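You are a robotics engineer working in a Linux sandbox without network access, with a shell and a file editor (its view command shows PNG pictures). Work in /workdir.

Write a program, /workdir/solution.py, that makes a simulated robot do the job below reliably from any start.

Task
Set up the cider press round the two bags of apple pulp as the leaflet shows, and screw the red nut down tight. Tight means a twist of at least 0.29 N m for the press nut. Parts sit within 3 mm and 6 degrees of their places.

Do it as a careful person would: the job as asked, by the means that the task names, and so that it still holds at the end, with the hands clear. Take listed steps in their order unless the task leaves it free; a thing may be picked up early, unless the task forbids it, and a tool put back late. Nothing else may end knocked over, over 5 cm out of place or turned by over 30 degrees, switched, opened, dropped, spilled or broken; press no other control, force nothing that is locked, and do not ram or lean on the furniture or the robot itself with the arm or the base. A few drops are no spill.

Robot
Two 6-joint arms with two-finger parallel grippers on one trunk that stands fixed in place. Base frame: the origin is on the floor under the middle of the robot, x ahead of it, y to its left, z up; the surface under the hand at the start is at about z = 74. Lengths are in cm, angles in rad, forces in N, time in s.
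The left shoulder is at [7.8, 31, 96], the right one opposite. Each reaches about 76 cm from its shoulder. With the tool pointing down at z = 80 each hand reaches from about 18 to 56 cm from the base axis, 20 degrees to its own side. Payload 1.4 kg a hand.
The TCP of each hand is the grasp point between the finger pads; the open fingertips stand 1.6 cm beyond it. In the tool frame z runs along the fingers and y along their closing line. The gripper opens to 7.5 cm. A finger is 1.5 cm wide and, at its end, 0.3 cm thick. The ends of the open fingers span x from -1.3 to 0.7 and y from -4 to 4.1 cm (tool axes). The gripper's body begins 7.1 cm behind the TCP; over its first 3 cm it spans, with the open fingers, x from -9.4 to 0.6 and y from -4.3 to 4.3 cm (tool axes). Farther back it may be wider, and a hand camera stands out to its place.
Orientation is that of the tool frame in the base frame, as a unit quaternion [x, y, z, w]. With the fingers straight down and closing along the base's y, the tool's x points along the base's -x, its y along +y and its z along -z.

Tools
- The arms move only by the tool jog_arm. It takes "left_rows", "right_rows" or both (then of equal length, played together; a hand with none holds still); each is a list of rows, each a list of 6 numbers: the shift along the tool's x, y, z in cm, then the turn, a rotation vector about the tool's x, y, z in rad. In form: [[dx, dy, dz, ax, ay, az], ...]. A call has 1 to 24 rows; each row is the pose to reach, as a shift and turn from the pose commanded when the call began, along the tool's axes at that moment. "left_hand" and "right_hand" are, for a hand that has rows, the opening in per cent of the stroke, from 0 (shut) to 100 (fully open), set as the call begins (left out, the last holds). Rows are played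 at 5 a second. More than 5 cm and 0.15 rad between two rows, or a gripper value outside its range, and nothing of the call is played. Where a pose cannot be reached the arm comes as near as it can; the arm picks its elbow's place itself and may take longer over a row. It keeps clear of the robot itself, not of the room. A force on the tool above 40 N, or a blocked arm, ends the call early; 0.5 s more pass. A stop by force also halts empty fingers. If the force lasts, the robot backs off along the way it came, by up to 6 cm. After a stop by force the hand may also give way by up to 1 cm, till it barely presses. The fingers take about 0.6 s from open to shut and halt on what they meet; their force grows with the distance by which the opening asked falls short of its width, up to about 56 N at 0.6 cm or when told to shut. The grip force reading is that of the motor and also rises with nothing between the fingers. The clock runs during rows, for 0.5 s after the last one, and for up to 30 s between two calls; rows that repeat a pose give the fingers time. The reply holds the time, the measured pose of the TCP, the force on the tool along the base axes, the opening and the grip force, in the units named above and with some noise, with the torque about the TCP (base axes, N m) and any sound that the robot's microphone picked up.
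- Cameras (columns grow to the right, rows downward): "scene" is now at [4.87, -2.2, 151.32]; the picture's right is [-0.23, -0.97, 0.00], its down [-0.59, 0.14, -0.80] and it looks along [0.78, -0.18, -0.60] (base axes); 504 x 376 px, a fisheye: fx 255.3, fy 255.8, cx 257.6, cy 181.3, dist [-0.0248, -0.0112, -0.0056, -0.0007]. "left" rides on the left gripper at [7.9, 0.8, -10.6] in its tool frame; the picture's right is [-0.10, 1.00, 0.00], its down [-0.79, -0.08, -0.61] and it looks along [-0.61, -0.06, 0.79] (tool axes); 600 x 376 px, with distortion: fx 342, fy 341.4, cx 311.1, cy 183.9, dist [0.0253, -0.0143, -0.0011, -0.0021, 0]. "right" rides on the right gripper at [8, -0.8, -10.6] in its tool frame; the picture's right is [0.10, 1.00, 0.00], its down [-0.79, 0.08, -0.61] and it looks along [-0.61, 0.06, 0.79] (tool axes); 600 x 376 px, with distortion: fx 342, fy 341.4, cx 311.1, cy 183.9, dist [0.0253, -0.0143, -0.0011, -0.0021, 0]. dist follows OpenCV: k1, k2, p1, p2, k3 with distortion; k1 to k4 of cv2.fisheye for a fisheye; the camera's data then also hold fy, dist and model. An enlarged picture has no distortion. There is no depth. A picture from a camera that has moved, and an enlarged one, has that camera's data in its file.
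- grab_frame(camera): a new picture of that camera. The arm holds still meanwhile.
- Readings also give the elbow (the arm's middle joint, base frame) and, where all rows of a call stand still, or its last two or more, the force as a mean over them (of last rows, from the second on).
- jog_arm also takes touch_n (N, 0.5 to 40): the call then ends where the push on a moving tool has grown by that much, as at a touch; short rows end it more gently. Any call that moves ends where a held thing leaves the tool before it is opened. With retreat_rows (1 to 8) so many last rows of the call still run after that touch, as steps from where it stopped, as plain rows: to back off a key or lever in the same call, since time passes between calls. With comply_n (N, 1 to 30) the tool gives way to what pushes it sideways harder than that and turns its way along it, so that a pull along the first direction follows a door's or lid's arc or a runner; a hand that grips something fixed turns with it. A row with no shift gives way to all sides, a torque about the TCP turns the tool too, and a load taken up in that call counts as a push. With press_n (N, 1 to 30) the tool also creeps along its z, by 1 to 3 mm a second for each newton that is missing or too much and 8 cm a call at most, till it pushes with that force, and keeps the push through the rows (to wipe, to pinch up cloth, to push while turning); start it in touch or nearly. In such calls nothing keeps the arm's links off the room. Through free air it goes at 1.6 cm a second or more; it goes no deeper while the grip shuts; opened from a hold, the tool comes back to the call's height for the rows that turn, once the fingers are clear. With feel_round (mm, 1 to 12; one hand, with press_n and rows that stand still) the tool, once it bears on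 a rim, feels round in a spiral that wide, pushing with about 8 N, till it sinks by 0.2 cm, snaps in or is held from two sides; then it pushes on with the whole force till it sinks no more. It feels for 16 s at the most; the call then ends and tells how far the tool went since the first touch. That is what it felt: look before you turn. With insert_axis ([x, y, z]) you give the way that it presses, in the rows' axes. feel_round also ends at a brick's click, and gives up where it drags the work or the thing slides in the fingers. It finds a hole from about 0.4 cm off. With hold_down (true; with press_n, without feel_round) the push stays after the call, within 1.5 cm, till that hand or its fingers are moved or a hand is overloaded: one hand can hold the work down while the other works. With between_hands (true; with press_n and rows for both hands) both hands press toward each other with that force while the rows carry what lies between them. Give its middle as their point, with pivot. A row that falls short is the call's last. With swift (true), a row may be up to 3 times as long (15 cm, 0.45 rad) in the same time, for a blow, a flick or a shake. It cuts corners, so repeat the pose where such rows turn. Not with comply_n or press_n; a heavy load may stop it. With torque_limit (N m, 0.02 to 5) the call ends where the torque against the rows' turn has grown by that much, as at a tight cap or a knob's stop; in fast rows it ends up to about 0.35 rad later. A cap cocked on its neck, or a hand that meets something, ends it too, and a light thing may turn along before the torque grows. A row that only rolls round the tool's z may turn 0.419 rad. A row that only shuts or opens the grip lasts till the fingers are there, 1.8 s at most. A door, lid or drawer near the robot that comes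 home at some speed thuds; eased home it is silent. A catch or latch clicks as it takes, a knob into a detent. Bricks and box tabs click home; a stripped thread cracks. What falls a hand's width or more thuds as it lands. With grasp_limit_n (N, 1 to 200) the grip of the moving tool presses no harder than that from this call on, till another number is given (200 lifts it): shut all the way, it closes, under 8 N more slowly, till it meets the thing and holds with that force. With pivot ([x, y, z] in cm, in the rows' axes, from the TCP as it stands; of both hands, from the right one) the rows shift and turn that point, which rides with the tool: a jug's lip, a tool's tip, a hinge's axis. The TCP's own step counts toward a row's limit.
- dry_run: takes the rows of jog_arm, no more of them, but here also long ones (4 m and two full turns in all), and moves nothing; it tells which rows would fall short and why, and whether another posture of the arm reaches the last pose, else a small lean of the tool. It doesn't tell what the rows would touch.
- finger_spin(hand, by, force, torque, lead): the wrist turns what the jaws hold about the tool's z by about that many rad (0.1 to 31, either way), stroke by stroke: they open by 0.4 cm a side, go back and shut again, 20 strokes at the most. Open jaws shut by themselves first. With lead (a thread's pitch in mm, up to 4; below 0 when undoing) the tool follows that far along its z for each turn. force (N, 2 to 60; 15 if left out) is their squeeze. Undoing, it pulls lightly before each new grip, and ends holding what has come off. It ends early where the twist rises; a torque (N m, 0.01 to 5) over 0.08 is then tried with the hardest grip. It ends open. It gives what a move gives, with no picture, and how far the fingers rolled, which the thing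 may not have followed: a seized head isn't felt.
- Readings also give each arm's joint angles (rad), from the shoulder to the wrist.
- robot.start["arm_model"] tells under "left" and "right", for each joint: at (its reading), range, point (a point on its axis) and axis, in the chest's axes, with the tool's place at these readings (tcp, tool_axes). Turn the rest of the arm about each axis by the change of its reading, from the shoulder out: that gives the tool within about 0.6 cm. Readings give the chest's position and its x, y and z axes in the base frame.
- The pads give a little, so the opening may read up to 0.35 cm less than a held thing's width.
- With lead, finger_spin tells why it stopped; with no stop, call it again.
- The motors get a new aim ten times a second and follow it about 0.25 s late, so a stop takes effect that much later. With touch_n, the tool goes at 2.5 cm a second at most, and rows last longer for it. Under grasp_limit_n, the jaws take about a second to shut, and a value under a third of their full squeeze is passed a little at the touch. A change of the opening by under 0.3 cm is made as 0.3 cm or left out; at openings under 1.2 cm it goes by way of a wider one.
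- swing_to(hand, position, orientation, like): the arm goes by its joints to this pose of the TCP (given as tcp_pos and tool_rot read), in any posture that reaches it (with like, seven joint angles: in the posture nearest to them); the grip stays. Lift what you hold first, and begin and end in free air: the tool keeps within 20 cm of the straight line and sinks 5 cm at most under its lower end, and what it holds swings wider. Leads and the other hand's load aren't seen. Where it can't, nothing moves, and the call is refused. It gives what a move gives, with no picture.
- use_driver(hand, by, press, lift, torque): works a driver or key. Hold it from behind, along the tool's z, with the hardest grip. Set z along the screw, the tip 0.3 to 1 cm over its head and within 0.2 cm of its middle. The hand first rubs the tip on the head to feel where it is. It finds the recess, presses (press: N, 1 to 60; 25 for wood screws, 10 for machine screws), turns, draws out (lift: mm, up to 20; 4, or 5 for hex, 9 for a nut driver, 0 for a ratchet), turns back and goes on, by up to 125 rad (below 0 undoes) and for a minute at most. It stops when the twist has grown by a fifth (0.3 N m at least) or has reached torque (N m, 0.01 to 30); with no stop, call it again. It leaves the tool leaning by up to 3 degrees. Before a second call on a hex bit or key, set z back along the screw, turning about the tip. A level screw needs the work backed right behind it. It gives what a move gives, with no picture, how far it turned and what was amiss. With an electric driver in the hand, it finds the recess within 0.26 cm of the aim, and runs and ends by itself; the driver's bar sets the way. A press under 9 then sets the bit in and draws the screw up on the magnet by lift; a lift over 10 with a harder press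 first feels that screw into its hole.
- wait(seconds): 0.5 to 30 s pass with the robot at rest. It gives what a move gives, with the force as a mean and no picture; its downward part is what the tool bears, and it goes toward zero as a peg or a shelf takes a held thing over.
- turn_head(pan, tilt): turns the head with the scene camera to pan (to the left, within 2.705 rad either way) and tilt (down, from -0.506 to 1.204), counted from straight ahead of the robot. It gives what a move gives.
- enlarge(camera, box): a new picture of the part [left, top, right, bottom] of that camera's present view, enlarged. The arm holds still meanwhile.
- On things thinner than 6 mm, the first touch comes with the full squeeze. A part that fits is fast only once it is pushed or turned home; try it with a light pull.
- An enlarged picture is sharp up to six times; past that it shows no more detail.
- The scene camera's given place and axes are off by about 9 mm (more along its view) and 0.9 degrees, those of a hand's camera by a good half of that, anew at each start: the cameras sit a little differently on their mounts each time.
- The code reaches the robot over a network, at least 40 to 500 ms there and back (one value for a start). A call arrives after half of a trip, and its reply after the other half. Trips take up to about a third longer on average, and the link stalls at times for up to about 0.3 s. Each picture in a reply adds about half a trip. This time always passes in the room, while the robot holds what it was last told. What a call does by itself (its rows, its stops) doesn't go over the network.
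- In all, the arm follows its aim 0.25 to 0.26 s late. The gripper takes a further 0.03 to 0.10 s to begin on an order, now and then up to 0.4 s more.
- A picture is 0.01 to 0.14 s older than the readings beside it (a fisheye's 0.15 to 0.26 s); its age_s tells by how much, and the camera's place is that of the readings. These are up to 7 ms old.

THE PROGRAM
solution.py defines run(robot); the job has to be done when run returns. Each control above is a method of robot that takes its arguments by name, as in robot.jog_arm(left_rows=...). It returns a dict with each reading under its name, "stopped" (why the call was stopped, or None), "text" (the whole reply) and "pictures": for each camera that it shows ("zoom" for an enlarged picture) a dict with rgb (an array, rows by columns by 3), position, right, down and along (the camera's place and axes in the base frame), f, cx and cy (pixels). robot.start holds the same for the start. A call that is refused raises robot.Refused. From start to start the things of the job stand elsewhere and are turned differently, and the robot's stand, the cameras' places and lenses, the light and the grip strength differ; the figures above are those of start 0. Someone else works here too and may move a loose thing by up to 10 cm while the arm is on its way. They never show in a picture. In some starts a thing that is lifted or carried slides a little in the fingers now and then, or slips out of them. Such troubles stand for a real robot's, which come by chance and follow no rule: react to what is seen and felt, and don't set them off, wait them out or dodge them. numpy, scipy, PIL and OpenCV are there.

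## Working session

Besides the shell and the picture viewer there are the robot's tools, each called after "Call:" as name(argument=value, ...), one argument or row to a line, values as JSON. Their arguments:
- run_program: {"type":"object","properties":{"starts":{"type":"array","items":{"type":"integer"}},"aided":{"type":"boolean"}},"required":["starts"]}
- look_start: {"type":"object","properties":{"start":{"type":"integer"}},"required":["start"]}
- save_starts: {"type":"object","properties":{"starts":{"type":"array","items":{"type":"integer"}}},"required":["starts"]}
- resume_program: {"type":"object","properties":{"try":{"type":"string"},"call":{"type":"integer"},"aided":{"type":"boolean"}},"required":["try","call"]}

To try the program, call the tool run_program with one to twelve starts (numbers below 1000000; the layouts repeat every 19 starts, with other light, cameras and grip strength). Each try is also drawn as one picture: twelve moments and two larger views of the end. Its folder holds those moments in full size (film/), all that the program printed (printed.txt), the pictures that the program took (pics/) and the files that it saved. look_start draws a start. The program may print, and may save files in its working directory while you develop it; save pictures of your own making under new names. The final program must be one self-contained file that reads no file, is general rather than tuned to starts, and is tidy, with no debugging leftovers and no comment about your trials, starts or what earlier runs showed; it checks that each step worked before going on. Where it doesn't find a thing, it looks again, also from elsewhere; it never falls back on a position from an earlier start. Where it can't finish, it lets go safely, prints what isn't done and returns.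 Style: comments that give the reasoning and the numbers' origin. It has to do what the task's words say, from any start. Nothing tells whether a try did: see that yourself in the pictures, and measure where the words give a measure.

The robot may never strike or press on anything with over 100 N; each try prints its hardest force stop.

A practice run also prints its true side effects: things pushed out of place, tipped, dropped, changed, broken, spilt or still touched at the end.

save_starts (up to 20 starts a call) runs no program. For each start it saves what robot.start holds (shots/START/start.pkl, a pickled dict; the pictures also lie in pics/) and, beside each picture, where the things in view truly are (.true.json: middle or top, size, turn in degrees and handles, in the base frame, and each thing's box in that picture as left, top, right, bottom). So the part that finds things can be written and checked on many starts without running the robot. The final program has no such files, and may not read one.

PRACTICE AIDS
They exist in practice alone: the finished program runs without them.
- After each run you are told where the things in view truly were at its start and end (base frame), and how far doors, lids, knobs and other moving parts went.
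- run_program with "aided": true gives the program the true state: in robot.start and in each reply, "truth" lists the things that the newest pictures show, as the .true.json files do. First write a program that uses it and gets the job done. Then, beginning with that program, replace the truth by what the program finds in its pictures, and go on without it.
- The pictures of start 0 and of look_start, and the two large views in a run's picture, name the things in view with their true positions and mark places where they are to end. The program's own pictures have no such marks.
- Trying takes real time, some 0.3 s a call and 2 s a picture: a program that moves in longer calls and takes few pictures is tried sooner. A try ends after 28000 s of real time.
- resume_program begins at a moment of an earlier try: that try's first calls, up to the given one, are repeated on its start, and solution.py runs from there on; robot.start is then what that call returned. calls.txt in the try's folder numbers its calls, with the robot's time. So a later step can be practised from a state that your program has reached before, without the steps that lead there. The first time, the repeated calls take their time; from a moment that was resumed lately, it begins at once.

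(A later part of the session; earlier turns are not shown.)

```bash
cd /workdir && cat src/g_bench.py src/i_job.py
```

```text
# --------------------------------------------------------------------------
# What is where: kept up to date from the scene camera and the hands' cameras
# --------------------------------------------------------------------------

class Bench:
    """The robot and the things before it. The world is the scene camera's, levelled on the pan."""

    def __init__(self, robot):
        self.robot = robot
        self.arms = [Arm(robot, "left"), Arm(robot, "right")]
        self.eye = self.view = self.fence = self.area = None
        self.pan = Node(np.eye(4), kind=PAN)
        self.things, self.phantoms = [], []
        self.changed = True     # whether anything was moved since the last panorama

    def obstacles(self, *ignored):
        known = [self.fence, self.pan] + self.things if self.fence else []
        return [body for body in known if body not in ignored + tuple(arm.held for arm in self.arms)]

    def travel(self, arm, q, opening=None):
        """Takes an arm to joint angles by a free way, after the other has made room."""
        for other in self.arms:
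            if other is not arm and q is not arm.rest:
                self.park(other)
        width = arm.width if opening is None else max(arm.width, opening)
        bodies = self.obstacles()
        up, down = (way_up(arm, end, width, bodies) for end in (arm.q, q))
        across = find_path(arm, up[-1], down[-1], width, bodies)
        if len(up) > 1:
            arm.follow(up[1:], 1.5)
        arm.trim = arm.trim * (arm.held is not None) * np.r_[EZ, 0, 0, 0]
        for corner in across:
            arm.follow([corner], opening=opening)
        if len(down) > 1:
            arm.settle(arm.errors.true_pose(down[-1]), 0.3)
            arm.follow(down[-2::-1], 1.2)

    def park(self, arm):
        if np.abs(arm.q - arm.rest).max() > 0.1:
            self.travel(arm, arm.rest)
        if arm.adrift:
            arm.swing_home()

    def zoom(self, centre, half):
        """An enlargement of the scene camera's view, about these tangents of the viewing angles."""
        box = fisheye_box(self.robot.start["pictures"]["scene"], centre - half, centre + half)
        return self.robot.enlarge(camera="scene", box=box)["pictures"]["zoom"]

    def panorama(self):
        """The whole table in eight enlargements, with both arms out of the way."""
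        for arm in self.arms:
            self.park(arm)
        if self.eye is None:
            self.robot.turn_head(pan=0.0, tilt=1.0)
        tiles = [self.zoom(np.array(centre), 0.225) for centre in itertools.product((-0.6, -0.2, 0.2, 0.6), (-0.2, 0.22))]
        picture = stitch(tiles, (-0.81, -0.41), (0.81, 0.43))
        self.eye = self.eye or Node(camera_pose(picture))
        self.view, self.changed = View(picture, self.eye), False
        self.eye.sill = find_sill(self.view)
        return self.view

    def ground(self):
        view = self.panorama() if self.changed else self.view
        return Ground(view, self.obstacles(), self.area)

    def survey(self):
        """Checks the loose and the doubtful things against a new panorama, and looks for those that are missing."""
        view = self.panorama()
        self.relocate_pan(view)
        for thing in self.loose() + [thing for thing in self.things if thing.parent is self.pan and not thing.quality]:
            others = [body for body in [self.pan] + self.things if body is not thing]
            probe = Node(thing.world, kind=thing.kind)
            prior = spread(0.3, 5) if thing.parent else spread((0.15, 0.15, 0), (0, 0, 2), probe.T)
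            share, count = agreement([settle(view, probe, others, prior)])
            if thing.parent and share > 0.6:
                thing.place(probe.T)
                thing.quality, thing.doubt = 1.0, prior
            elif thing.quality < SURE or (count > 25 and share < 0.5):
                self.forget(thing)
        finder = Finder(view, [self.pan] + self.things, self.phantoms, WORK_AREA)
        self.things += finder.accept(SURE)
        self.fence = find_fence(view, self.pan, self.things)
        if self.area is None:
            # The table reaches at least as far as the parts on it do, and the trays a little farther.
            points = np.vstack([apply(thing.world, thing.kind.points)[:, :2] for thing in [self.pan] + self.things])
            self.area = np.array([points.min(0) - 2, points.max(0) + 2])
            self.area[0, 0] = table_edge(view, self.pan, points[:, 0].min()) + 1
        if not self.phantoms:       # while nothing has misled the hands, a part that half shows will be standing
            self.things += finder.accept(LIKELY, self.on_table)
        self.find(view, True, LIKELY)

    def find(self, view, fallen, least):
        area = self.area + [[-3, -12], [8, 12]]     # a part may have been moved, or have toppled
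        self.things += Finder(view, [self.pan] + self.things, self.phantoms, area, fallen).accept(least, self.on_table)

    def forget(self, thing):
        self.things.remove(thing)
        thing.parent = None

    def on_table(self, thing):
        """Whether a thing is near the others, and not a drawing on the leaflet."""
        x, y = thing.T[:2, 3]
        behind = self.view.on_level(self.view.project(thing.T[None, :3, 3]), TABLE + 1)
        return x > self.area[0, 0] - 3 and self.area[0, 1] - 12 < y < self.area[1, 1] + 12 \
            and self.fence.shape.distance(behind)[0] > 0

    def complete(self):
        return len(self.things) == sum(kind.count for kind in KINDS)

    def hunt(self):
        """Looks from the hands' cameras, at each tray and before and behind the pan, for what the head doesn't see."""
        self.inspect()
        views = []
        for (ahead, aside, turn), arm in itertools.product(((0, 30, -30), (0, 38, 30), (16, 8, 0), (-10, 8, 0)), self.arms):
            if self.complete() or any(arm.held for arm in self.arms):
                break
            picture = self.peer(arm, self.pan.T[:3, 3] + [ahead, aside * arm.side, 3], STROKE, turn * arm.side, 0, 0)
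            view = picture and View(picture, arm.camera)
            if view and self.look(arm, [view])[1] > 0.55:
                views.append(view.frozen())
                self.find(view, False, SURE)
        for view in views:      # fallen parts come last: with so many attitudes to try, clutter may pass for one
            self.find(view, True, SURE)
            self.inspect()

    def inspect(self):
        """From one side, a fallen part may seem to lie in several ways; a second view, from a hand, tells which."""
        for thing in self.loose():
            for arm in sorted(self.arms, key=lambda arm: -arm.side * thing.T[1, 3]):
                picture = thing.rivals and not arm.held and self.peer(arm, thing.T[:3, 3], STROKE, 0, 0, 0)
                if not picture:
                    continue
                view, seen, (first, guesses), thing.rivals = View(picture, arm.camera), thing.T, thing.rivals, None
                self.things.remove(thing)
                self.look(arm, [view])
                self.things.append(thing)
                self.choose(arm, [view, first], thing, guesses, lambda T: spread(0.5, 6))
                if self.look(arm, [view], thing, spread(0.25, 3))[0] > 0.6:
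                    thing.quality = 1.0
                else:
                    self.phantoms.append(seen)
                    self.forget(thing)

    def loose(self, kind=None):
        """The things that are neither in the press nor in a hand."""
        return [thing for thing in self.things if thing.parent is None and kind in (None, thing.kind)]

    def pan_stands(self, view):
        """Whether the pan is still where it is thought to be."""
        probe = Node(self.pan.T, kind=PAN)
        outline = settle(view, probe, self.things, spread((0.3, 0.3, 0), (0, 0, 1.5)))
        return agreement([outline])[0] > 0.65 and gap(probe.T, self.pan.T)[0] < 0.3

    def relocate_pan(self, view):
        start, first = self.pan.T, self.pan.doubt is None
        if not first:
            outline = settle(view, self.pan, self.things, spread((0.3, 0.3, 0), (0, 0, 1.5)))
            if agreement([outline])[0] > 0.7:
                return face_pan(view, self.pan, self.things)
        if not find_pan(view, self.pan, self.things, level_camera=first):
            self.pan.T = start
            raise Trouble("the pan isn't to be seen")
        self.pan.doubt = spread((0.04, 0.04, 0), (0, 0, 0.15))

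    def review(self, things):
        """Fits things that stand in the press to the head's view; with the arms away, that is good to a millimetre."""
        for arm in self.arms:
            self.park(arm)
        view = self.overlook(self.pan, 0.21)
        if not self.pan_stands(view):
            raise Trouble("the pan has been moved")
        settle(view, self.pan, self.things, spread((0.1, 0.1, 0), (0, 0, 0.5)))
        for thing in things:
            probe = Node(thing.world, kind=thing.kind)
            others = [body for body in [self.pan] + self.things if body is not thing]
            share, count = agreement([settle(view, probe, others, spread((0.25, 0.25, 0.03), (0.3, 0.3, 2), probe.T))])
            if share > 0.7:
                thing.place(probe.T)
            elif share < 0.45 and count > 30:
                thing.quality = 0.0
                raise Trouble(f"the {thing.kind.name} isn't where it was put")

    def overlook(self, thing, half=0.17):
        """An enlarged view of a thing from the head."""
        seen = (inv(self.eye.T) @ thing.world)[:3, 3]
        return View(self.zoom(seen[:2] / seen[2], half), self.eye)

    def grab(self, arm, thing=None):
        """A view of the hand's camera; and one of a thing from the head, as the first hardly tells its distance."""
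        views = [View(self.robot.grab_frame(camera=arm.name)["pictures"][arm.name], arm.camera)]
        return views + [self.overlook(thing)] if thing else views

    def outline(self, arm, view, thing):
        """A thing's outline, with all that may hide it; a frozen view was taken with the arm elsewhere."""
        own = arm.parts + arm.bulk() if view.camera is self.eye else arm.parts * (view.camera is arm.camera)
        return Outline(view, thing, [self.pan] + self.things + own)

    def look(self, arm, views, focus=None, prior=None):
        """Fits the hand's pose, and one thing's within a prior, to the views.

        Returns the share of that thing's outline which is found, and the same for all the rest.
        """
        eye = arm.camera.world[:3, 3]
        around = [body for body in [self.pan] + self.things
                  if body is not focus and np.linalg.norm(body.world[:3, 3] - eye) < 45]
        priors = {arm.hand: root(arm.errors.prior(arm.q)[0]), **{body: body.doubt for body in around}}
        if focus:
            priors[focus] = focus.doubt if prior is None else prior
        means = {node: node.T for node in priors}

        def outlines(things, views):
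            return [self.outline(arm, view, thing) for view in views for thing in things]

        for scale in (1, 0.35) if np.abs(priors[arm.hand][3:]).max() > 0.015 else (1,):
            search(outlines(around, views[:1]), arm.hand, scale * priors[arm.hand], 800)
        for scale in (1, 0.3) if focus else ():
            search(outlines([focus], views), focus, scale * priors[focus], 800)
        own, others = outlines([focus] * bool(focus), views), outlines(around, views[:1])
        covariances = refine(own + others + outlines(arm.fingers + around, views[1:]), priors, means)
        # The arm's bulk is only roughly known, so what the head fails to see doesn't count against the thing.
        share = max(share * min(count / 20, 1) for share, count in (agreement(own), agreement(own[:1])))
        rest, count = agreement(others)
        rest = rest if count > 40 else share
        self.note(arm, views, focus, share, rest, means, covariances)
        if rest > 0.55:
            arm.errors.learn(arm.q, arm.hand.T, covariances[arm.hand])
        elif count > 40:    # perhaps the hand is farther off than the filter thinks possible
            arm.errors.covariance += np.diag(0.15 * Errors.SIGMAS) ** 2
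        arm.hand.T = arm.errors.true_pose(arm.q)
        for node in around + [focus] * bool(focus):
            if node is focus and share > 0.55:
                node.doubt = root(covariances[node] + np.diag(np.repeat([0.025, rad(0.3)], 3) ** 2))
            elif node is not self.pan or rest <= 0.55:
                node.T = means[node]
        return share, rest

    def choose(self, arm, views, thing, guesses, prior):
        """Fits a thing from each of several guesses, and leaves it where most of its outline is found."""
        fits = []
        for thing.T in guesses:
            for scale in (1, 0.3):
                outlines = [self.outline(arm, view, thing) for view in views]
                search(outlines, thing, scale * prior(thing.T), 300)
            refine(outlines, {thing: prior(thing.T)})
            share, count = agreement(outlines)
            fits.append(((share - 0.5) * np.sqrt(count), thing.T))
        thing.T = max(fits, key=lambda fit: fit[0])[1]

    def note(self, *args):
        pass

    def peer(self, arm, target, opening, turn, pitch, roll):
        """A picture of a point from the hand's camera, at about these angles; None where the arm can't get there."""
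        heading = np.degrees(np.arctan2(*(target - shoulder(arm.side))[1::-1]))
        # The point is to lie some 30 cm before the camera, in the part of the picture above the fingers.
        T = np.array([tool_pose(target, heading + turn, pitch + more, roll) @ shift(5, 0, -back)
                      for more in (0, 12, 24, 36) for back in (24, 21, 18)])
        good = (arm.leeway(T, STROKE) > 0.12) & (clearance(arm, T, STROKE, self.obstacles()) >= FAR)
        if not good.any():
            return None
        self.travel(arm, arm.errors.joints_for(T[good.argmax()]), opening)
        arm.take_in(self.robot.wait(seconds=0.7))
        return self.robot.grab_frame(camera=arm.name)["pictures"][arm.name]

    def calibrate(self, arm):
        """Learns the arm's errors from views of the pan, and the camera's mount from its own fingers."""
        shots, arm.errors = [], Errors(arm.side)
        arm.take_in(arm.reply)
        for opening_and_angles in ((2.5, 0, 30, 0), (5.0, 25, 12, 15), (3.5, -25, 20, -15)):
            picture = self.peer(arm, self.pan.T[:3, 3] + 4 * EZ, *opening_and_angles)
            if picture:
                shots.append((picture, arm.width))
                self.fit_mount(arm, shots)
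                self.look(arm, [View(picture, arm.camera)])
        # Had the pan been moved meanwhile, that would have passed for an error of the arm.
        self.park(arm)
        if not self.pan_stands(self.overlook(self.pan)):
            raise Trouble("the pan has been moved")
        arm.calibrated = True

    def fit_mount(self, arm, shots):
        hand = Node(np.eye(4))
        camera, prior = Node(arm.camera.T, hand), spread((0.4, 0.4, 0.9), 0.3)
        rigs = [(View(picture, camera), [Node(shift(y=side * width / 2), hand, FINGER_SHAPES[side]) for side in (1, -1)])
                for picture, width in shots]

        def outlines():
            return [Outline(view, finger, fingers) for view, fingers in rigs for finger in fingers]

        for scale in (1.1, 0.6, 0.2) if len(shots) == 1 else (0.2,):
            search(outlines(), camera, scale * prior)
        refine(outlines(), {camera: prior}, {camera: arm.mount})
        arm.camera.T = camera.T


# --------------------------------------------------------------------------
# The job
# --------------------------------------------------------------------------

TRIES = 5       # for each part


class Job:
    """Works through the leaflet. After any trouble it takes stock and goes on from what it then sees."""

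    def __init__(self, robot):
        self.bench = Bench(robot)
        self.steps = leaflet_steps(self.bench.pan)
        self.tight, self.draws = False, 0

    def do(self):
        self.persist(self.prepare)
        for step in self.steps:
            for _ in range(4):
                # The far places come first, as the hand has to reach over the near ones.
                for place in sorted(step, key=lambda place: -place.world[0, 3]):
                    self.persist(self.fill, place)
                if step[0].led or self.persist(self.review, step):
                    break
        self.persist(self.tighten)

    def review(self, step):
        """Whether a step's parts still sit well: one may have nudged another, or slid as the pan was drawn."""
        while self.draw():
            pass
        self.bench.review([place.thing for place in step if place.thing.parent])
        print("  review", step[0].kind.name, [np.round(to_row(inv(place.world) @ place.thing.world)[:3], 2) for place in step])
        return all(place.filled(0.17) for place in step)

    def draw(self):
        """Draws the pan nearer if it stands too far off; tells whether it tried."""
        needed = self.draws < 3 and way_to_draw(self.bench) > 1.5
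        if needed:
            self.draws += 1
            draw_pan_near(self.bench)
        return needed

    def persist(self, action, *arguments):
        for tries_left in range(TRIES - 1, -1, -1):
            try:
                if tries_left < TRIES - 1:
                    self.recover()
                return action(*arguments)
            except (Trouble, self.bench.robot.Refused) as trouble:
                print(f"Trouble: {trouble}")
                if not tries_left:
                    raise

    def recover(self):
        bench = self.bench
        for arm in bench.arms:
            if arm.intent is not None:
                arm.shunned.append(arm.intent)
            arm.intent = None
            if arm.held and arm.width < arm.held.kind.widths.min() - 0.6:
                bench.phantoms.append(arm.held.world)
                bench.forget(arm.held)      # it has slipped out; the survey looks for it
                arm.held = None
            elif arm.held and arm.held.quality <= 0:
                set_down(bench, arm)
        bench.survey()
        if all(arm.calibrated for arm in bench.arms):
            bench.hunt()

    def prepare(self):
        bench = self.bench
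        if bench.fence is None:
            bench.survey()
        for arm in bench.arms:
            if not arm.calibrated:
                bench.calibrate(arm)
        bench.hunt()    # a part that isn't known would be run into

    def fill(self, place):
        """Gets a part into a place, by way of a resting place if need be, and puts it right if it sits off."""
        bench = self.bench
        for _ in range(14):
            if place.filled():
                return
            held = [arm.held for arm in bench.arms if arm.held]
            astray = [place.thing] if place.thing and place.thing.parent is bench.pan else []
            things = held or astray or bench.loose(place.kind)
            if not things:
                raise Trouble(f"a {place.kind.name} is missing")
            cost, thing, grips, goal = plan(bench, place, things)
            # A far pan leaves room before it to pass the bags from hand to hand; all else needs it near.
            if not held and (place.kind is not BAG or cost > AWKWARD) and self.draw():
                continue
            if place.filled(0.3) and (goal is not place or cost > AWKWARD):
                place.leeway = 0.3      # that is within what the task allows, and not worth a risky move
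                return
            if not np.isfinite(cost):
                if held:
                    thing.quality = 0.0     # it is set down wherever it can be, and sought anew
                raise Trouble(f"no hand can bring a {place.kind.name} to its place")
            print("plan", place.kind.name, grips.arm.name, "%.1f %.1f" % (cost, grips.cost), grips.askew, thing.world[:3, 3], "->", goal and goal.world[:3, 3], goal is place)
            if thing.quality < SURE and bench.changed:
                bench.survey()      # with fewer things in the way, a doubtful one shows better
                continue
            if not held:
                if not approach(bench, thing, grips):
                    continue
                nearly = goal is place and not place.led and place.error(thing)[0] < NEARLY - 0.3
                pick(bench, thing, grips, place.drop if nearly else 3.0)
                if grips.askew:
                    check_hold(bench, grips.arm, askew=True)
                    continue
            put(bench, grips.arm, goal)
            print("  placed", place.kind.name, "%.2f cm %.1f deg" % tuple(np.multiply(goal.error(thing), [1, 57.3])))
            place.leeway += 0.02 * bool(astray)     # what won't sit better after a few tries has to do
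        raise Trouble(f"the {place.kind.name} doesn't get into its place")

    def tighten(self):
        place = self.steps[-1][0]
        self.fill(place)
        nut = place.thing
        for _ in range(40):
            angle, stopped = turn_nut(self.bench, nut)
            print("stroke %.2f" % angle, stopped, nut.T[:3, 3])
            if stopped and angle < 0.3:
                self.tight = True
                return
        raise Trouble("the nut doesn't get tight")

    def leave(self):
        """Empties the hands and takes them out of the way."""
        for arm in self.bench.arms:
            if arm.held:
                set_down(self.bench, arm)
        for arm in self.bench.arms:
            self.bench.park(arm)

    def undone(self):
        kinds = [place.kind.name for step in self.steps for place in step if not place.filled(0.3)]
        return [f"{kinds.count(name)} x {name} not in place" for name in dict.fromkeys(kinds)] \
            + ["the nut isn't tight"] * (not self.tight)


def run(robot):
    job = Job(robot)
    try:
        job.do()
    except (Trouble, robot.Refused) as trouble:
        print(f"Giving up: {trouble}")
    for _ in range(3):
        try:
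            job.leave()
            break
        except (Trouble, robot.Refused) as trouble:
            print(f"Trouble: {trouble}")
    print("Not done: " + "; ".join(job.undone()) if job.undone() else "The press is set up and the nut is tight.")
```

```bash
cd /workdir && cat src/f_plan.py
```

```text
# --------------------------------------------------------------------------
# Planning: which hand takes a part how, and by which way it goes
# --------------------------------------------------------------------------

FAR = 3.0       # clearances beyond this are all as good
GAPE = 1.5      # by how much the fingers open wider than what they are to take
LET_GO = 0.7    # and than what they let go of, at the least
LEVEL = 0.15        # the fingers point down at least this much (the sine), or the hand would lie on the table
AWKWARD = 10    # the cost from which a plan leaves hardly any room for errors
RANDOM = np.random.default_rng(0)   # one stream for all plans, so that a second try goes another way
# The plate on which the arms stand juts out over the table.
BASE_PLATE = Shape().box((-20, -40, 70), (14.3, 40, 85), edges=None).finish(120)


def clearance(arm, T, width, bodies, load=None, shy=()):
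    """For each tool pose, the least gap between the bodies and the arm with its load.

    shy: bodies that are less well known or topple at a touch; narrow gaps to them count as half as wide.
    """
    balls = gripper_balls(arm.side, np.broadcast_to(width, len(T)))
    carried = apply(T @ load.T, load.kind.points) if load else np.zeros((len(T), 0, 3))
    elbow, forearm, wrist, motor = np.moveaxis(arm_points(arm.side, inverse(arm.side, T)), 1, 0)
    links = np.stack([wrist, motor] + [forearm + k * (elbow - forearm) for k in (0, 0.15, 0.3, 0.5)], 1)
    points = np.concatenate([apply(T, balls[..., :3]), carried, links], 1).reshape(-1, 3)
    radii = np.tile(np.r_[balls[0, :, 3], np.zeros(carried.shape[1]), np.full(6, 4.5)], len(T))
    # Only the fingertips may come close to the table, as trays have rims and holders.
    gaps = points[:, 2] - radii - TABLE - np.where(radii > 0.45, 1.6, 0)
    for body in bodies + [Node(arm.errors.base(arm.errors.state), shape=BASE_PLATE)]:
        corners = apply(body.world, body.shape.corners)
        for group, radius in ((radii <= 1, 1), (radii > 1, 4.5)):
            near = in_box(points, corners.min(0) - FAR - radius, corners.max(0) + FAR + radius)
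            near = near[group[near]]
            found = body.shape.distance(apply(inv(body.world), points[near]), FAR + radius)
            found -= radii[near]
            gaps[near] = np.minimum(gaps[near], found - (body in shy) * (found / 2).clip(0, 0.8))
    # The camera on its stalk can also meet the arm's own forearm.
    camera = T[:, :3] @ np.r_[CAMERA_MIDDLE * [1, arm.side, 1], 1]
    own = np.linalg.norm(links[:, 2:] - camera[:, None], axis=-1).min(1) - 7.5
    return np.minimum(np.minimum(gaps.reshape(len(T), -1).min(1), 3 * own), FAR)


def backed_off(T, distance, askew=False):
    """The tool drawn back, half along its fingers and half upward; from a skewed grip, along its fingers alone."""
    return pose(T[..., :3, :3], T[..., :3, 3] + distance * unit(EZ * (not askew) - T[..., :3, 2]))


def raised(T, height):
    return shift(z=height) @ T


def stand_off(kind):
    """How far back the fingertips are well clear of a part that they are to take."""
    return 5.5 if kind in (BAG, STAVE) else 4.5


class Grips:
    """Ways in which one arm may hold a part: the tool's poses on it, the widths, and what each costs so far.

    askew: whether the fingers close askew on it.
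    """

    def __init__(self, arm, T, widths, costs, askew=False):
        good = np.flatnonzero(np.isfinite(costs))
        good = good[np.argsort(costs[good])]
        self.arm, self.T, self.widths, self.costs, self.askew = arm, T[good], widths[good], costs[good], askew

    def plus(self, costs):
        return Grips(self.arm, self.T, self.widths, self.costs + costs, self.askew)

    def only(self, index):
        return Grips(self.arm, self.T[index], self.widths[index], self.costs[index], self.askew)

    def few(self, count=14):
        """The cheapest of each attitude."""
        attitudes = np.rint(self.T[:, :3, 1:3].reshape(-1, 6) * 8) + 0.0
        return self.only(np.sort(np.unique(attitudes, axis=0, return_index=True)[1])[:count])

    @property
    def cost(self):
        return self.costs.min(initial=np.inf)


def all_grips(arm, kind):
    return Grips(arm, kind.grips, kind.widths, kind.costs)


def present_grip(arm):
    return Grips(arm, inv(arm.held.T)[None], np.array([arm.width]), np.zeros(1))


def strain(arm, ways, widths):
    """The cost of ways (lists of tool poses) for the joints: they like room, and a tool that hangs down."""
    room = arm.leeway(ways, np.reshape(widths, (-1, 1))).min(1)
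    lean = np.degrees(np.arccos(-ways[:, 0, 2, 2].clip(-1, 1)))
    cost = 6 * np.maximum(0.3 - room, 0) + 200 * np.maximum(0.05 - room, 0) + (lean / 45) ** 2
    for T in arm.shunned:
        distance, angle = gap(T, ways[:, 0])
        cost += 4 * np.exp(-(distance / 3) ** 2 - (angle / 0.4) ** 2)
    return np.where(room > 0, cost, np.inf)


def rate(arm, ways, widths, bodies, graze=0.0, target=None):
    """The cost of each way with the gaps that it leaves; infinite where it can't be gone."""
    cost = strain(arm, ways, widths) if len(ways) else np.zeros(0)
    shy = [body for body in bodies if body.kind is STAVE and body.parent is None and body is not target]
    reached = np.flatnonzero(np.isfinite(cost))
    for first in range(0, len(reached), 200):       # in lots, to spare the memory
        lot = reached[first:first + 200]
        free = clearance(arm, ways[lot].reshape(-1, 4, 4), widths[lot].repeat(ways.shape[1]), bodies, shy=shy)
        free = free.reshape(len(lot), -1).min(1)
        cost[lot] += np.where(free + graze > (-0.3 if arm.held else -0.1),
                              3 * np.maximum(0.8 - free, 0) + 30 * np.maximum(0.1 - graze - free, 0), np.inf)
    return cost


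def pick_costs(grips, thing, bodies):
    """The cost of taking a thing where it lies, by each of the grips."""
    T = thing.world @ grips.T
    cost, down = np.full(len(T), np.inf), T[:, 2, 2] < -LEVEL
    if down.any():
        ways = [backed_off(T[down], k * stand_off(thing.kind), grips.askew) for k in (0, 0.25, 0.6, 1)]
        ways += [raised(T[down], 3)] * (not grips.askew)    # a skewed grip leaves by the way it came
        openings = np.minimum(grips.widths[down] + GAPE, STROKE)
        cost[down] = rate(grips.arm, np.stack(ways, 1), openings, bodies, target=thing)
    return cost


def pad_share(kind, square, widths, moves):
    """How much of the worse pad meets its face of the part, when it is moved from where it lies square on it."""
    spots = apply(moves, PAD_SPOTS - PAD)
    closing = moves[:, None, :3, 1] / moves[:, None, 1, 1:2]
    met = [apply(square, spots + closing * (side * widths[:, None, None] / 2 - spots[..., 1:2])) for side in (-1, 1)]
    return (kind.shape.distance(np.reshape(met, (-1, 3)), 0.2) < 0.05).reshape(2, len(moves), -1).mean(2).min(0)


def skewed_grips(arm, thing, bodies):
    """Fingers that close askew turn the part, or hold it by two edges; that serves where nothing else reaches.

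    Such grips are bred from the square ones: round by round, the best are changed at random, by less and less.
    """
    kind = thing.kind
    k = np.flatnonzero((thing.world @ kind.grips)[:, 2, 2] < -0.02)
    rows = np.zeros((len(k), 6))
    for scale in (1, 0.7, 0.5, 0.35, 0.25, 0.15, 0.1):
        parents = RANDOM.integers(len(k), size=2500)
        k, rows = k[parents], rows[parents] + scale * RANDOM.normal(size=(2500, 6)) * [0.5, 0, 0.5, 0.35, 0.1, 0.35]
        square, moves = kind.grips[k] @ shift(*PAD), from_row(rows)
        skews, shares = np.arccos(moves[:, 1, 1].clip(0.3, 1)), pad_share(kind, square, kind.widths[k], moves)
        grips, widths = square @ moves @ shift(*-PAD), kind.widths[k] / np.cos(skews) + np.tan(skews) - 0.3
        costs, T = 6 * skews ** 2 + 0.6 / (shares + 0.02), thing.world @ grips
        openings = np.minimum(widths + GAPE, STROKE)
        margins = np.min([15 * arm.leeway(backed_off(T, back, True), openings) for back in (0, 2, stand_off(kind))]
                         + [20 * (-LEVEL - T[:, 2, 2]) + 0.5], 0)
        hopeful = np.argsort(costs + 8 * np.maximum(0.8 - margins, 0))[:700]    # clearances take long to work out
        margins = np.minimum(margins[hopeful], 0.3 + clearance(arm, T[hopeful], openings[hopeful], bodies))
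        best = hopeful[np.argsort(costs[hopeful] + 8 * np.maximum(0.8 - margins, 0))[:100]]
        k, rows = k[best], rows[best]
    # Beyond some 45 degrees, the part would squirt out.
    grips = Grips(arm, grips[best], widths[best], np.where((shares > 0.1) & (skews < 0.85), costs, np.inf)[best], True)
    return grips.plus(pick_costs(grips, thing, bodies))


def way_to(place, T):
    """The tool's poses on the way into a place and out again; T is its pose in the place's frame."""
    way_in = [place.world @ shift(*offset) @ T for offset in place.way_in]
    seated = place.world @ shift(z=place.drop) @ T
    halves = [(a + b) / 2 for a, b in zip(way_in, way_in[1:] + [seated])]
    way_out = [backed_off(seated, k * stand_off(place.kind), place.topples) for k in (0.4, 1)]
    return np.stack([seated] + way_in + halves + way_out, -3)


def put_costs(grips, place, bodies):
    """The cost of setting a part into a place, for each of the turns that will do and each grip."""
    T = place.turns[:, None] @ grips.T
    down = (place.world @ T)[..., 2, 2] < -LEVEL
    costs = np.full(down.shape, np.inf)
    if down.any():
        # A round part has the same few poses over and over; each is rated once.
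        widths = np.broadcast_to(grips.widths, down.shape)[down]
        _, first, same = np.unique(np.c_[T[down].reshape(-1, 16), widths].round(3) + 0.0, axis=0,
                                   return_index=True, return_inverse=True)
        costs[down] = rate(grips.arm, way_to(place, T[down][first]), widths[first] + LET_GO, bodies,
                           place.graze)[same.ravel()] + 0.8 * AWKWARD * (widths > place.widest)
    return costs


def resting_place(bench, thing, holds, onward=None):
    """A bare spot to which one of the holds can bring a thing, and from which an onward grip can take it.

    Returns the cost, that hold and the place.
    """
    kind, ground = thing.kind, bench.ground()
    best = best_spot(bench, thing, ground.spots(thing, *kind.rests[0]), holds, onward)
    if best[0] < 2 * AWKWARD or not (holds[0].arm.held or 0.5 < tilt_of(thing.world) < np.pi - 0.5):
        return best
    # What can't be stood up is set down in another way, from which it can be; or so tilted that it topples upright.
    righted = np.array([rest for rest, _ in kind.rests[:1] + kind.perches])[:, None, None] @ kind.alike[:, None]
    righting = onward and [grips.plus(np.where((righted @ grips.T)[..., 2, 2].min((0, 1)) < -0.42, 0, np.inf))
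                           for grips in (all_grips(arm, kind) for arm in bench.arms)]
    for k, (rest, period) in enumerate(kind.rests[1:] + kind.perches, 1):
        topple = inv(rest) @ kind.rests[0][0] if k >= len(kind.rests) else None
        # Laid down as it lies now, it gains nothing but room round it; so that comes last.
        same = onward and topple is None and (thing.world[2, :3] @ kind.alike[:, :3, :3] @ rest[2, :3]).max() > 0.7
        extra = 1.5 * AWKWARD if same else 0.5 * AWKWARD
        cost, hold, place = best_spot(bench, thing, ground.spots(thing, rest, period), holds, righting, topple)
        if cost + extra < best[0]:
            best = cost + extra, hold, place
    return best


def best_spot(bench, thing, spots, holds, onward, topple=None):
    """Spots are first ranked by the joints' strain alone, which is quick. topple: how the thing moves when let go."""
    kind, bodies = thing.kind, bench.obstacles(thing)
    spots = spots[RANDOM.permutation(len(spots))[:900]]
    after = spots if topple is None else spots @ topple
    turns = kind.alike[::1 + len(kind.alike) // 7]

    def from_above(options, poses):
        downs = [(poses[:1, None, None] @ turns[:, None] @ grips.T)[..., 2, 2] < -LEVEL for grips in options]
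        return [grips.only(np.flatnonzero(down.any((0, 1)))).few() for grips, down in zip(options, downs)]

    def rough(options, poses):
        best = np.full(len(poses), np.inf)
        for grips in options:
            T = (turns[:, None] @ grips.T).reshape(-1, 4, 4)
            for grip, width, cost in zip(T, *np.tile([grips.widths, grips.costs], len(turns))):
                if (poses[0] @ grip)[2, 2] < -LEVEL:
                    ways = np.stack([poses @ grip, raised(poses @ grip, 4)], 1)
                    best = np.minimum(best, cost + strain(grips.arm, ways, width + GAPE))
        return best

    holds, onward = from_above(holds, spots), from_above(onward or [], after)
    # A spot hard by other things would leave no room for the hand.
    points = apply(spots, kind.points[::4])
    room = np.min([body.shape.distance(apply(inv(body.world), points.reshape(-1, 3)), 6.0) for body in bodies],
                  axis=0).reshape(points.shape[:2]).min(1)
    estimates = rough(holds, spots) + (rough(onward, after) if onward else 0) + np.where(room > 1, 0.4 * (6 - room), np.inf)
    best = np.inf, None, None
    for count, k in enumerate(np.argsort(estimates)[:120]):
        if not np.isfinite(estimates[k]) or (count > 15 and best[0] < estimates[k] + 3):
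            break
        place = Place(kind, spots[k], np.outer((2.6, 0.9), spots[k][2, :3]))
        if topple is not None:      # a hand that low can't keep the usual margin to the table
            place.topples, place.drop = True, 0.8
        hold = min((grips.plus(put_costs(grips, place, bodies).min(0)) for grips in holds), key=lambda g: g.cost)
        cost = hold.cost + 0.4 * (6 - room[k])
        if onward and cost < best[0]:
            cost += min(grips.plus(pick_costs(grips, Node(after[k] @ turn, kind=kind), bodies)).cost
                        for grips in onward for turn in turns)
        if cost < best[0]:
            best = cost, hold, place
    return best


def plan(bench, place, things):
    """How to get one of the things into a place, or nearer to that: the cost, the thing, its grips, and where it goes."""
    bodies = bench.obstacles()
    held = [arm for arm in bench.arms if arm.held]
    onward = [grips.plus(put_costs(grips, place, bench.obstacles(*things[:len(things) == 1])).min(0))
              for grips in (all_grips(arm, place.kind) for arm in bench.arms)]
    if held:
        grips = present_grip(held[0])
        direct = [(held[0].held, grips.plus(put_costs(grips, place, bodies).min(0)))]
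    else:
        direct = [(thing, grips.plus(pick_costs(grips, thing, bodies)))
                  for thing in things for grips in onward]
    thing, grips = min(direct, key=lambda option: option[1].cost)
    best = grips.cost, thing, grips, place
    if best[0] < AWKWARD:
        return best
    # If one hand can't do it in one go, or only barely, the part is set down on the way and taken anew.
    holds = {thing: [present_grip(held[0])] if held else
             [grips.plus(pick_costs(grips, thing, bodies)) for grips in (all_grips(arm, place.kind) for arm in bench.arms)]
             for thing in things}
    for thing in sorted(holds, key=lambda thing: min(grips.cost for grips in holds[thing]))[:2]:
        if any(len(grips.T) for grips in holds[thing]):
            cost, grips, spot = resting_place(bench, thing, holds[thing], onward)
            if cost + 1 < best[0]:
                best = cost + 1, thing, grips, spot
    # Where it goes from a skewed grip is planned once it is seen how it hangs in the fingers.
    cramped = [thing for thing in things if best[0] == np.inf or min(grips.cost for grips in holds[thing]) > AWKWARD]
    for thing, arm in itertools.product(cramped if not held and best[0] > 2 * AWKWARD else [], bench.arms):
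        grips = skewed_grips(arm, thing, bodies)
        if grips.cost + 2 * AWKWARD < best[0]:
            best = grips.cost + 2 * AWKWARD, thing, grips, None
    return best


def way_up(arm, q, width, bodies):
    """Joint angles that lead straight up from these until the hand and its load are in the clear."""
    heights = np.arange(0, 12.1, 1.0)
    T = np.array([raised(arm.errors.true_pose(q), height) for height in heights])
    path, room = arm.errors.joints_for(T), clearance(arm, T, width, bodies, arm.held)
    barred = (room < min(room[0] - 0.1, 0.4)) | (slack(arm.side, path, width) < min(slack(arm.side, q, width) - 0.01, 0.05))
    merit = np.where(np.cumsum(barred) > 0, -np.inf, np.minimum(room, 2.2) - 0.07 * heights)
    return np.r_[[q], path[1:merit.argmax() + 1]]


def find_path(arm, start, goal, width, bodies):
    """Joint angles that lead from start to goal: a tree grows from each, over random poses, until they meet."""
    end_poses = arm.errors.true_pose(np.array([start, goal]))
    end_room = clearance(arm, end_poses, width, bodies, arm.held)
    least_slack = min(slack(arm.side, np.array([start, goal]), width).min() - 0.01, 0.05)

    def free(q):
        # Fast moves stray by a centimetre, hence the margin; less will do near the slow ends.
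        T = arm.errors.true_pose(q)
        distance, angle = gap(T[:, None], end_poses)
        needed = (end_room - 0.15 + 0.15 * (distance + 8 * angle)).min(1).clip(max=margin)
        return (clearance(arm, T, width, bodies, arm.held) > needed) & (slack(arm.side, q, width) > least_slack)

    def length(a, b):
        return np.linalg.norm((a - b) * [40, 40, 30, 18, 18, 10], axis=-1)     # each joint's usual lever

    def passable(a, b):
        count = int(length(a, b) / 1.3) + 2
        q = a + np.outer(np.arange(1, count) / count, b - a)
        return free(q[(count - 2) % 6 // 2::6]).all() and free(q).all()

    def shortened(route):
        if len(route) < 3:
            return route
        last = next(k for k in range(len(route) - 1, 0, -1) if k == 1 or passable(route[0], route[k]))
        return route[:1] + shortened(route[last:])

    for margin, count in ((1.8, 80), (1.2, 250), (0.6, 500)):
        if passable(start, goal):
            return np.array([goal])
        T = arm.errors.true_pose(start + np.outer(RANDOM.uniform(-0.3, 1.3, count).clip(0, 1), goal - start))
        wander = RANDOM.normal(size=(count, 6)) * [6, 6, 3, 0.2, 0.2, 0.3] * np.linspace(0.1, 2 / margin, count)[:, None]
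        T = pose(rot(wander[:, 3:]) @ T[:, :3, :3], T[:, :3, 3] + wander[:, :3] + np.outer(RANDOM.uniform(0, 13, count), EZ))
        upward = np.array([raised(end, height) for height in (3, 6, 9, 12) for end in end_poses])
        nodes = arm.errors.joints_for(np.r_[upward, T])
        nodes = nodes[slack(arm.side, nodes, width) > 0.05]
        trees = [[start]], [[goal]]     # each holds the routes from its root
        for node in nodes[free(nodes)] if len(nodes) else []:
            joined = []
            for tree in trees:
                nearest = sorted(tree, key=lambda route: length(route[-1], node))[:2]
                route = next((route for route in nearest if passable(route[-1], node)), None)
                if route:
                    tree.append(route + [node])
                    joined.append(route)
            if len(joined) == 2:
                return np.array(shortened(joined[0] + [node] + joined[1][::-1])[1:])
    raise Trouble(f"no free way for the {arm.name} arm")
```

View /workdir/runs/041_start122/L052.jpg

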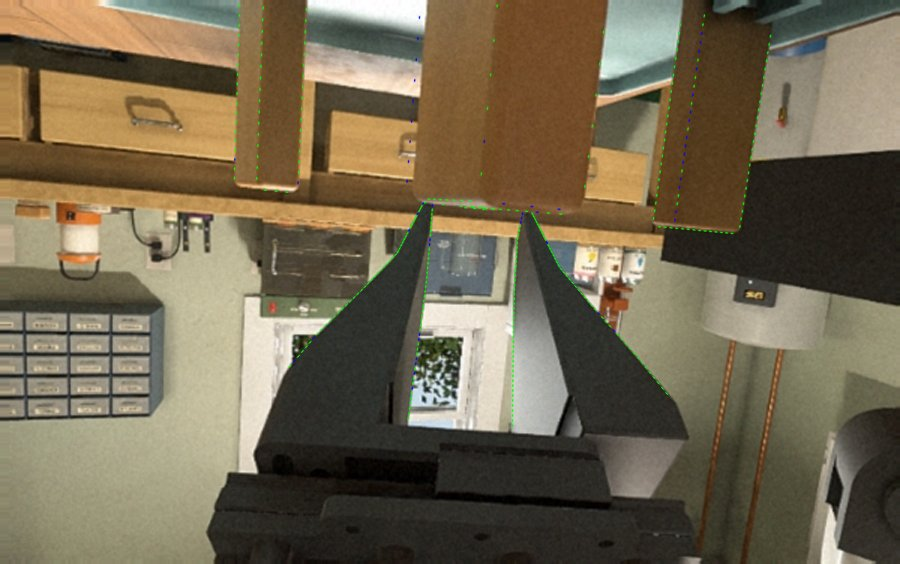

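```bash
cd /workdir && cat exp/dbg.py && grep -n -E "L05[0-9]|L06[0-5]|Trouble|^plan" runs/041_start122/log.txt | sed -n 1,70p | cut -c1-220
```

```text
import pickle, time, io, base64, zlib, traceback
np.set_printoptions(precision=2,suppress=True,linewidth=190)
_count=[0]; _calls=[0]; _log=open('log.txt','w'); _print=print
def print(*a,**k):
    _print(*a,**k,file=_log,flush=True)
    if a and isinstance(a[0],str) and a[0][:1].isupper(): _print(*a,**k)
_said=set(); _true={}; _job=[None]; _tl=open('truth.txt','w')
def _truth(things):
    import json; _tl.write(json.dumps([_calls[0],things])+'\n'); _tl.flush()
    pan=[t for t in things if t['name']=='press pan']
    if not pan or not _job[0]: return
    P=inv(flat(*pan[0]['centre'][:2],74,rad(pan[0]['yaw'])))
    for i,step in enumerate(_job[0].steps):
        for j,p in enumerate(step):
            for t in things:
                if p.thing and p.kind.name.split()[-1] in t['name'] or (p.thing and p.kind is CROSS and 'pan' not in t['name'] and t['size'][0]>10):
                    d=(inv(p.T)@P@np.r_[t['centre'],1])[:3]-[0,0,0.9*(p.kind is BOARD)]
                    if np.linalg.norm(d[:2])<1.5 and abs(d[2])<1.2: _true[i,j,p.kind.name]=(d,t['tilt'],(t['yaw']-pan[0]['yaw']-np.degrees(yaw_of(p.T))+90)%180-90)
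class _Robot:
    def __init__(s,r): s.r=r; s.start=r.start; s.Refused=r.Refused
    def __getattr__(s,n):
        f=getattr(s.r,n)
        def g(**k):
            _calls[0]+=1; r=f(**k)
            odd=[l for l in r['text'].splitlines() if not l.startswith(('left_','right_','chest','clock','head')) and 'joints allow' not in l]
            key=''.join(c for c in ' '.join(odd) if c.isalpha())
            if r.get('stopped') or 'out of reach' in r['text'] or key not in _said: print('  !! call',_calls[0],n,str(odd)[:300]); _said.add(key)
            if r.get('truth'): _truth(r['truth'])
            return r
        return g
def _draw(view,outlines,s=1.5):
    im=cv2.resize(view.rgb,None,fx=s,fy=s,interpolation=cv2.INTER_CUBIC)
    for o in outlines:
        if not len(o.index): continue
        for uv,n,f in zip(o.uv,o.normals,o.found()):
            p=(uv+0.5)*s-0.5; t=np.array([n[1],-n[0]])*1.2
            cv2.line(im,tuple(np.int32((p-t)*16)),tuple(np.int32((p+t)*16)),(0,255,0) if f else (0,0,255),1,cv2.LINE_AA,4)
    return im
def _note(self,arm,views,focus,share,rest,means,cov):
    _count[0]+=1; bodies=[self.pan]+self.things+arm.parts
    cv2.imwrite('L%03d.jpg'%_count[0],np.hstack([_draw(view,[Outline(view,b,bodies+arm.bulk()*(view.camera is self.eye)) for b in bodies],564/view.size[1]) for view in views])[...,::-1],[1,85])
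    k=[1,1,1,57.3,57.3,57.3]
    print('  L%d c%d t%.0f'%(_count[0],_calls[0],arm.reply['clock']),arm.name[0],'%.2f %.2f'%(share,rest),'hand',to_row(inv(means[arm.hand])@arm.hand.T)*k,*((focus.kind.name,to_row(inv(means[focus])@focus.T)*k,np.sqrt(np.diag(cov[focus]))[:3]) if focus else ()))
Bench.note=_note
_survey=Bench.survey
def _s(self):
    t=time.process_time()
    try: _survey(self)
    finally:
        _count[0]+=1; b=[self.pan]+self.things
        if self.view: cv2.imwrite('L%03d.jpg'%_count[0],_draw(self.view,[Outline(self.view,x,b) for x in b],1)[...,::-1],[1,85])
        print('  L%d c%d survey %d things %.0fs'%(_count[0],_calls[0],len(self.things),time.process_time()-t),'pan',self.pan.T[:2,3],'%.1f'%np.degrees(yaw_of(self.pan.T)),'weak',[(x.kind.name,x.world[:3,3].round(),round(x.quality,2)) for x in self.things if x.quality<SURE])
Bench.survey=_s
_choose=Bench.choose
def _c(self,arm,views,thing,guesses,prior):
    was=thing.world; _choose(self,arm,views,thing,guesses,prior)
    print('   choose',thing.kind.name,len(guesses),was[:3,3],'tilt %.0f ->'%np.degrees(tilt_of(was)),thing.world[:3,3],'tilt %.0f'%np.degrees(tilt_of(thing.world)))
Bench.choose=_c
def _wrap(name,show):
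    f=globals()[name]
    def g(*a,**k):
        r=f(*a,**k); show(r,*a); return r
    globals()[name]=g
_wrap('lower',lambda r,arm,target,end,entry,w=():print('   lower -> %.2f (end %.2f entry %.2f)'%(r,end,entry),arm.miss(target,foot_of(arm))*[1,1,1,57,57,57],arm.force))
_wrap('grasp',lambda r,bench,thing,g:print('   gripped %.2f of %.2f'%(g.arm.width,g.widths[0]),'lean %.0f'%(180-np.degrees(tilt_of(g.arm.hand.T))),to_row(r@g.T[0])*[1,1,1,57,57,57]))
_wrap('put',lambda r,bench,arm,place:print('   rests',min((to_row(inv(place.world)@place.thing.world@t)*[1,1,1,57,57,57] for t in place.turns),key=lambda v:np.abs(v[3:]).sum())))
def _names():
    d={id(v):k for k,v in globals().items() if isinstance(v,(type,Kind,Shape,Node))}
    d.update({id(v.shape):k+'.shape' for k,v in globals().items() if isinstance(v,Kind)})
    d.update({id(v):'FINGER_SHAPES[%d]'%k for k,v in FINGER_SHAPES.items()}); return d
def _dump(job):
    names=_names()
    class P(pickle.Pickler):
        def persistent_id(s,o): return 'robot' if isinstance(o,_Robot) else 'None' if isinstance(o,View) else names.get(id(o))
    f=io.BytesIO(); R=[a.reply for a in job.bench.arms]
    for a in job.bench.arms: a.reply={k:v for k,v in a.reply.items() if k!='pictures'}
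    P(f).dump(job); open('state%04d.bin'%_calls[0],'wb').write(zlib.compress(f.getvalue()))
def _load(data,robot):
    class U(pickle.Unpickler):
        def persistent_load(s,n): return robot if n=='robot' else eval(n,globals())
    job=U(io.BytesIO(zlib.decompress(data))).load(); job.bench.changed=True; return job
_recover=Job.recover
def _r(self):
    if not any(a.held for a in self.bench.arms) or 1: _dump(self); print('== recover',_calls[0])
    return _recover(self)
Job.recover=_r
_persist=Job.persist
def _p(self,action,*a):
    _job[0]=self
    if not(a and (type(a[0]) is list or a[0].thing)):
        _dump(self); print('== state',_calls[0],action.__name__,a and a[0].kind.name,'real %.0f cpu %.0f'%(time.time()-_t0,time.process_time()))
    return _persist(self,action,*a)
Job.persist=_p; _t0=time.time(); _run=run; _STATE=None; _Job=Job
def run(robot):
    global Job
    robot=_Robot(robot)
    if _STATE:
        job=_load(base64.b64decode(_STATE),robot); _calls[0]=_CALL; _Job.__new__=lambda c,*a:job if a else object.__new__(c); _Job.__init__=lambda s,r:None
        robot.start=dict(robot.start,pictures=robot.grab_frame(camera='scene')['pictures']); _job[0]=job
        for step in job.steps[1:3]:
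            for p in step: p.widest=2.0
        if globals().get('_RECOVER'): job.recover()
    try: _run(robot)
    except Exception: print('Crash',traceback.format_exc())
    if _true:
        try:
            robot.grab_frame(camera='scene'); b=_job[0].bench; b.survey()
        except Exception as e: print('Late',e)
        for k,v in _true.items(): print('true',k,*v)
        print('Off:',' '.join('%s%.2f'%(k[2][:2],np.linalg.norm(v[0][:2]))+('/%d,%d'%(v[1],v[2]) if (v[1]>3 or abs(v[2])>3 and k[2] not in 'hoop washer nut') else '') for k,v in _true.items() if k[2]!='stave' or np.linalg.norm(v[0])>0.2))
    print('End calls',_calls[0],'real %.0f cpu %.0f'%(time.time()-_t0,time.process_time()))
13:plan bag left 7.7 1.5 False [28.14 38.43 77.65] -> [25.18 -6.71 77.25] False
31:plan bag right 4.6 4.6 False [25.16 -6.7  77.29] -> [43.45 -0.07 80.58] True
53:plan bag left 4.0 4.0 False [51.12 38.32 77.65] -> [36.72 -0.07 80.58] True
55:plan bag left 4.0 4.0 False [51.13 38.32 77.65] -> [36.7  -0.08 80.58] True
77:plan stave right 1.4 1.4 False [25.38 21.12 78.86] -> [47.2  -0.04 81.8 ] True
99:plan stave left 0.7 0.7 False [31.41 21.02 78.86] -> [45.84  4.14 81.8 ] True
122:plan stave left 0.6 0.6 False [43.45 20.81 78.86] -> [42.3   6.73 81.8 ] True
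143:plan stave left 0.8 0.8 False [42.   42.47 78.86] -> [37.89  6.71 81.8 ] True
162:plan stave left 0.3 0.3 False [46.65 26.17 78.86] -> [34.32  4.09 81.8 ] True
185:plan stave right 4.5 4.5 False [34.59 29.41 78.86] -> [45.89 -4.21 81.8 ] True
188:Trouble: the stave isn't where it was seen
191:plan stave right 5.6 5.6 False [40.96 31.89 78.86] -> [45.89 -4.21 81.8 ] True
194:Trouble: the stave isn't where it was seen
197:plan stave right 7.8 7.8 False [34.59 29.41 78.86] -> [45.89 -4.21 81.8 ] True
200:Trouble: the stave isn't where it was seen
206:plan stave right 9.7 9.7 False [40.97 31.91 78.86] -> [45.89 -4.22 81.8 ] True
209:Trouble: the stave isn't where it was seen
215:plan stave left 1.7 0.3 False [37.45 20.91 78.86] -> [27.18 13.29 78.5 ] False
231:plan stave right 0.7 0.7 False [27.12 13.24 78.42] -> [45.88 -4.22 81.8 ] True
253:plan stave left 0.9 0.9 False [34.49 29.35 79.14] -> [42.32 -6.84 81.8 ] True
276:plan stave left 1.0 1.0 False [40.8  31.7  79.28] -> [37.91 -6.86 81.8 ] True
297:plan stave left 2.1 2.1 False [62.48 14.08 78.46] -> [34.34 -4.29 81.8 ] True
319:plan stave left 2.8 2.8 False [24.91 31.25 78.86] -> [32.96 -0.12 81.8 ] True
342:plan hoop right 1.1 1.1 False [ 44.86 -31.69  75.3 ] -> [40.09 -0.06 85.75] True
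360:plan half board right 4.6 4.6 False [ 32.2  -34.5   75.15] -> [43.6  -0.06 84.59] True
382:plan half board right 5.3 1.6 False [ 32.12 -21.07  75.15] -> [30.18 12.29 74.75] False
397:plan half board left 2.6 2.6 False [30.14 12.33 74.77] -> [36.55 -0.1  84.59] True
421:plan block right 4.7 4.7 False [ 24.97 -20.35  75.88] -> [40.08 -2.88 86.87] True
440:plan block left 5.1 5.1 False [ 25.04 -31.37  75.88] -> [40.05  2.72 86.87] True
460:plan drilled block right 1.0 1.0 False [ 45.52 -17.89  75.48] -> [40.06 -0.08 89.51] True
487:plan washer right 2.4 2.4 False [ 48.3  -31.66  74.87] -> [40.05 -0.08 91.12] True
510:plan nut right 0.9 0.9 False [ 42.57 -31.71  75.78] -> [40.08 -0.07 94.33] True
```

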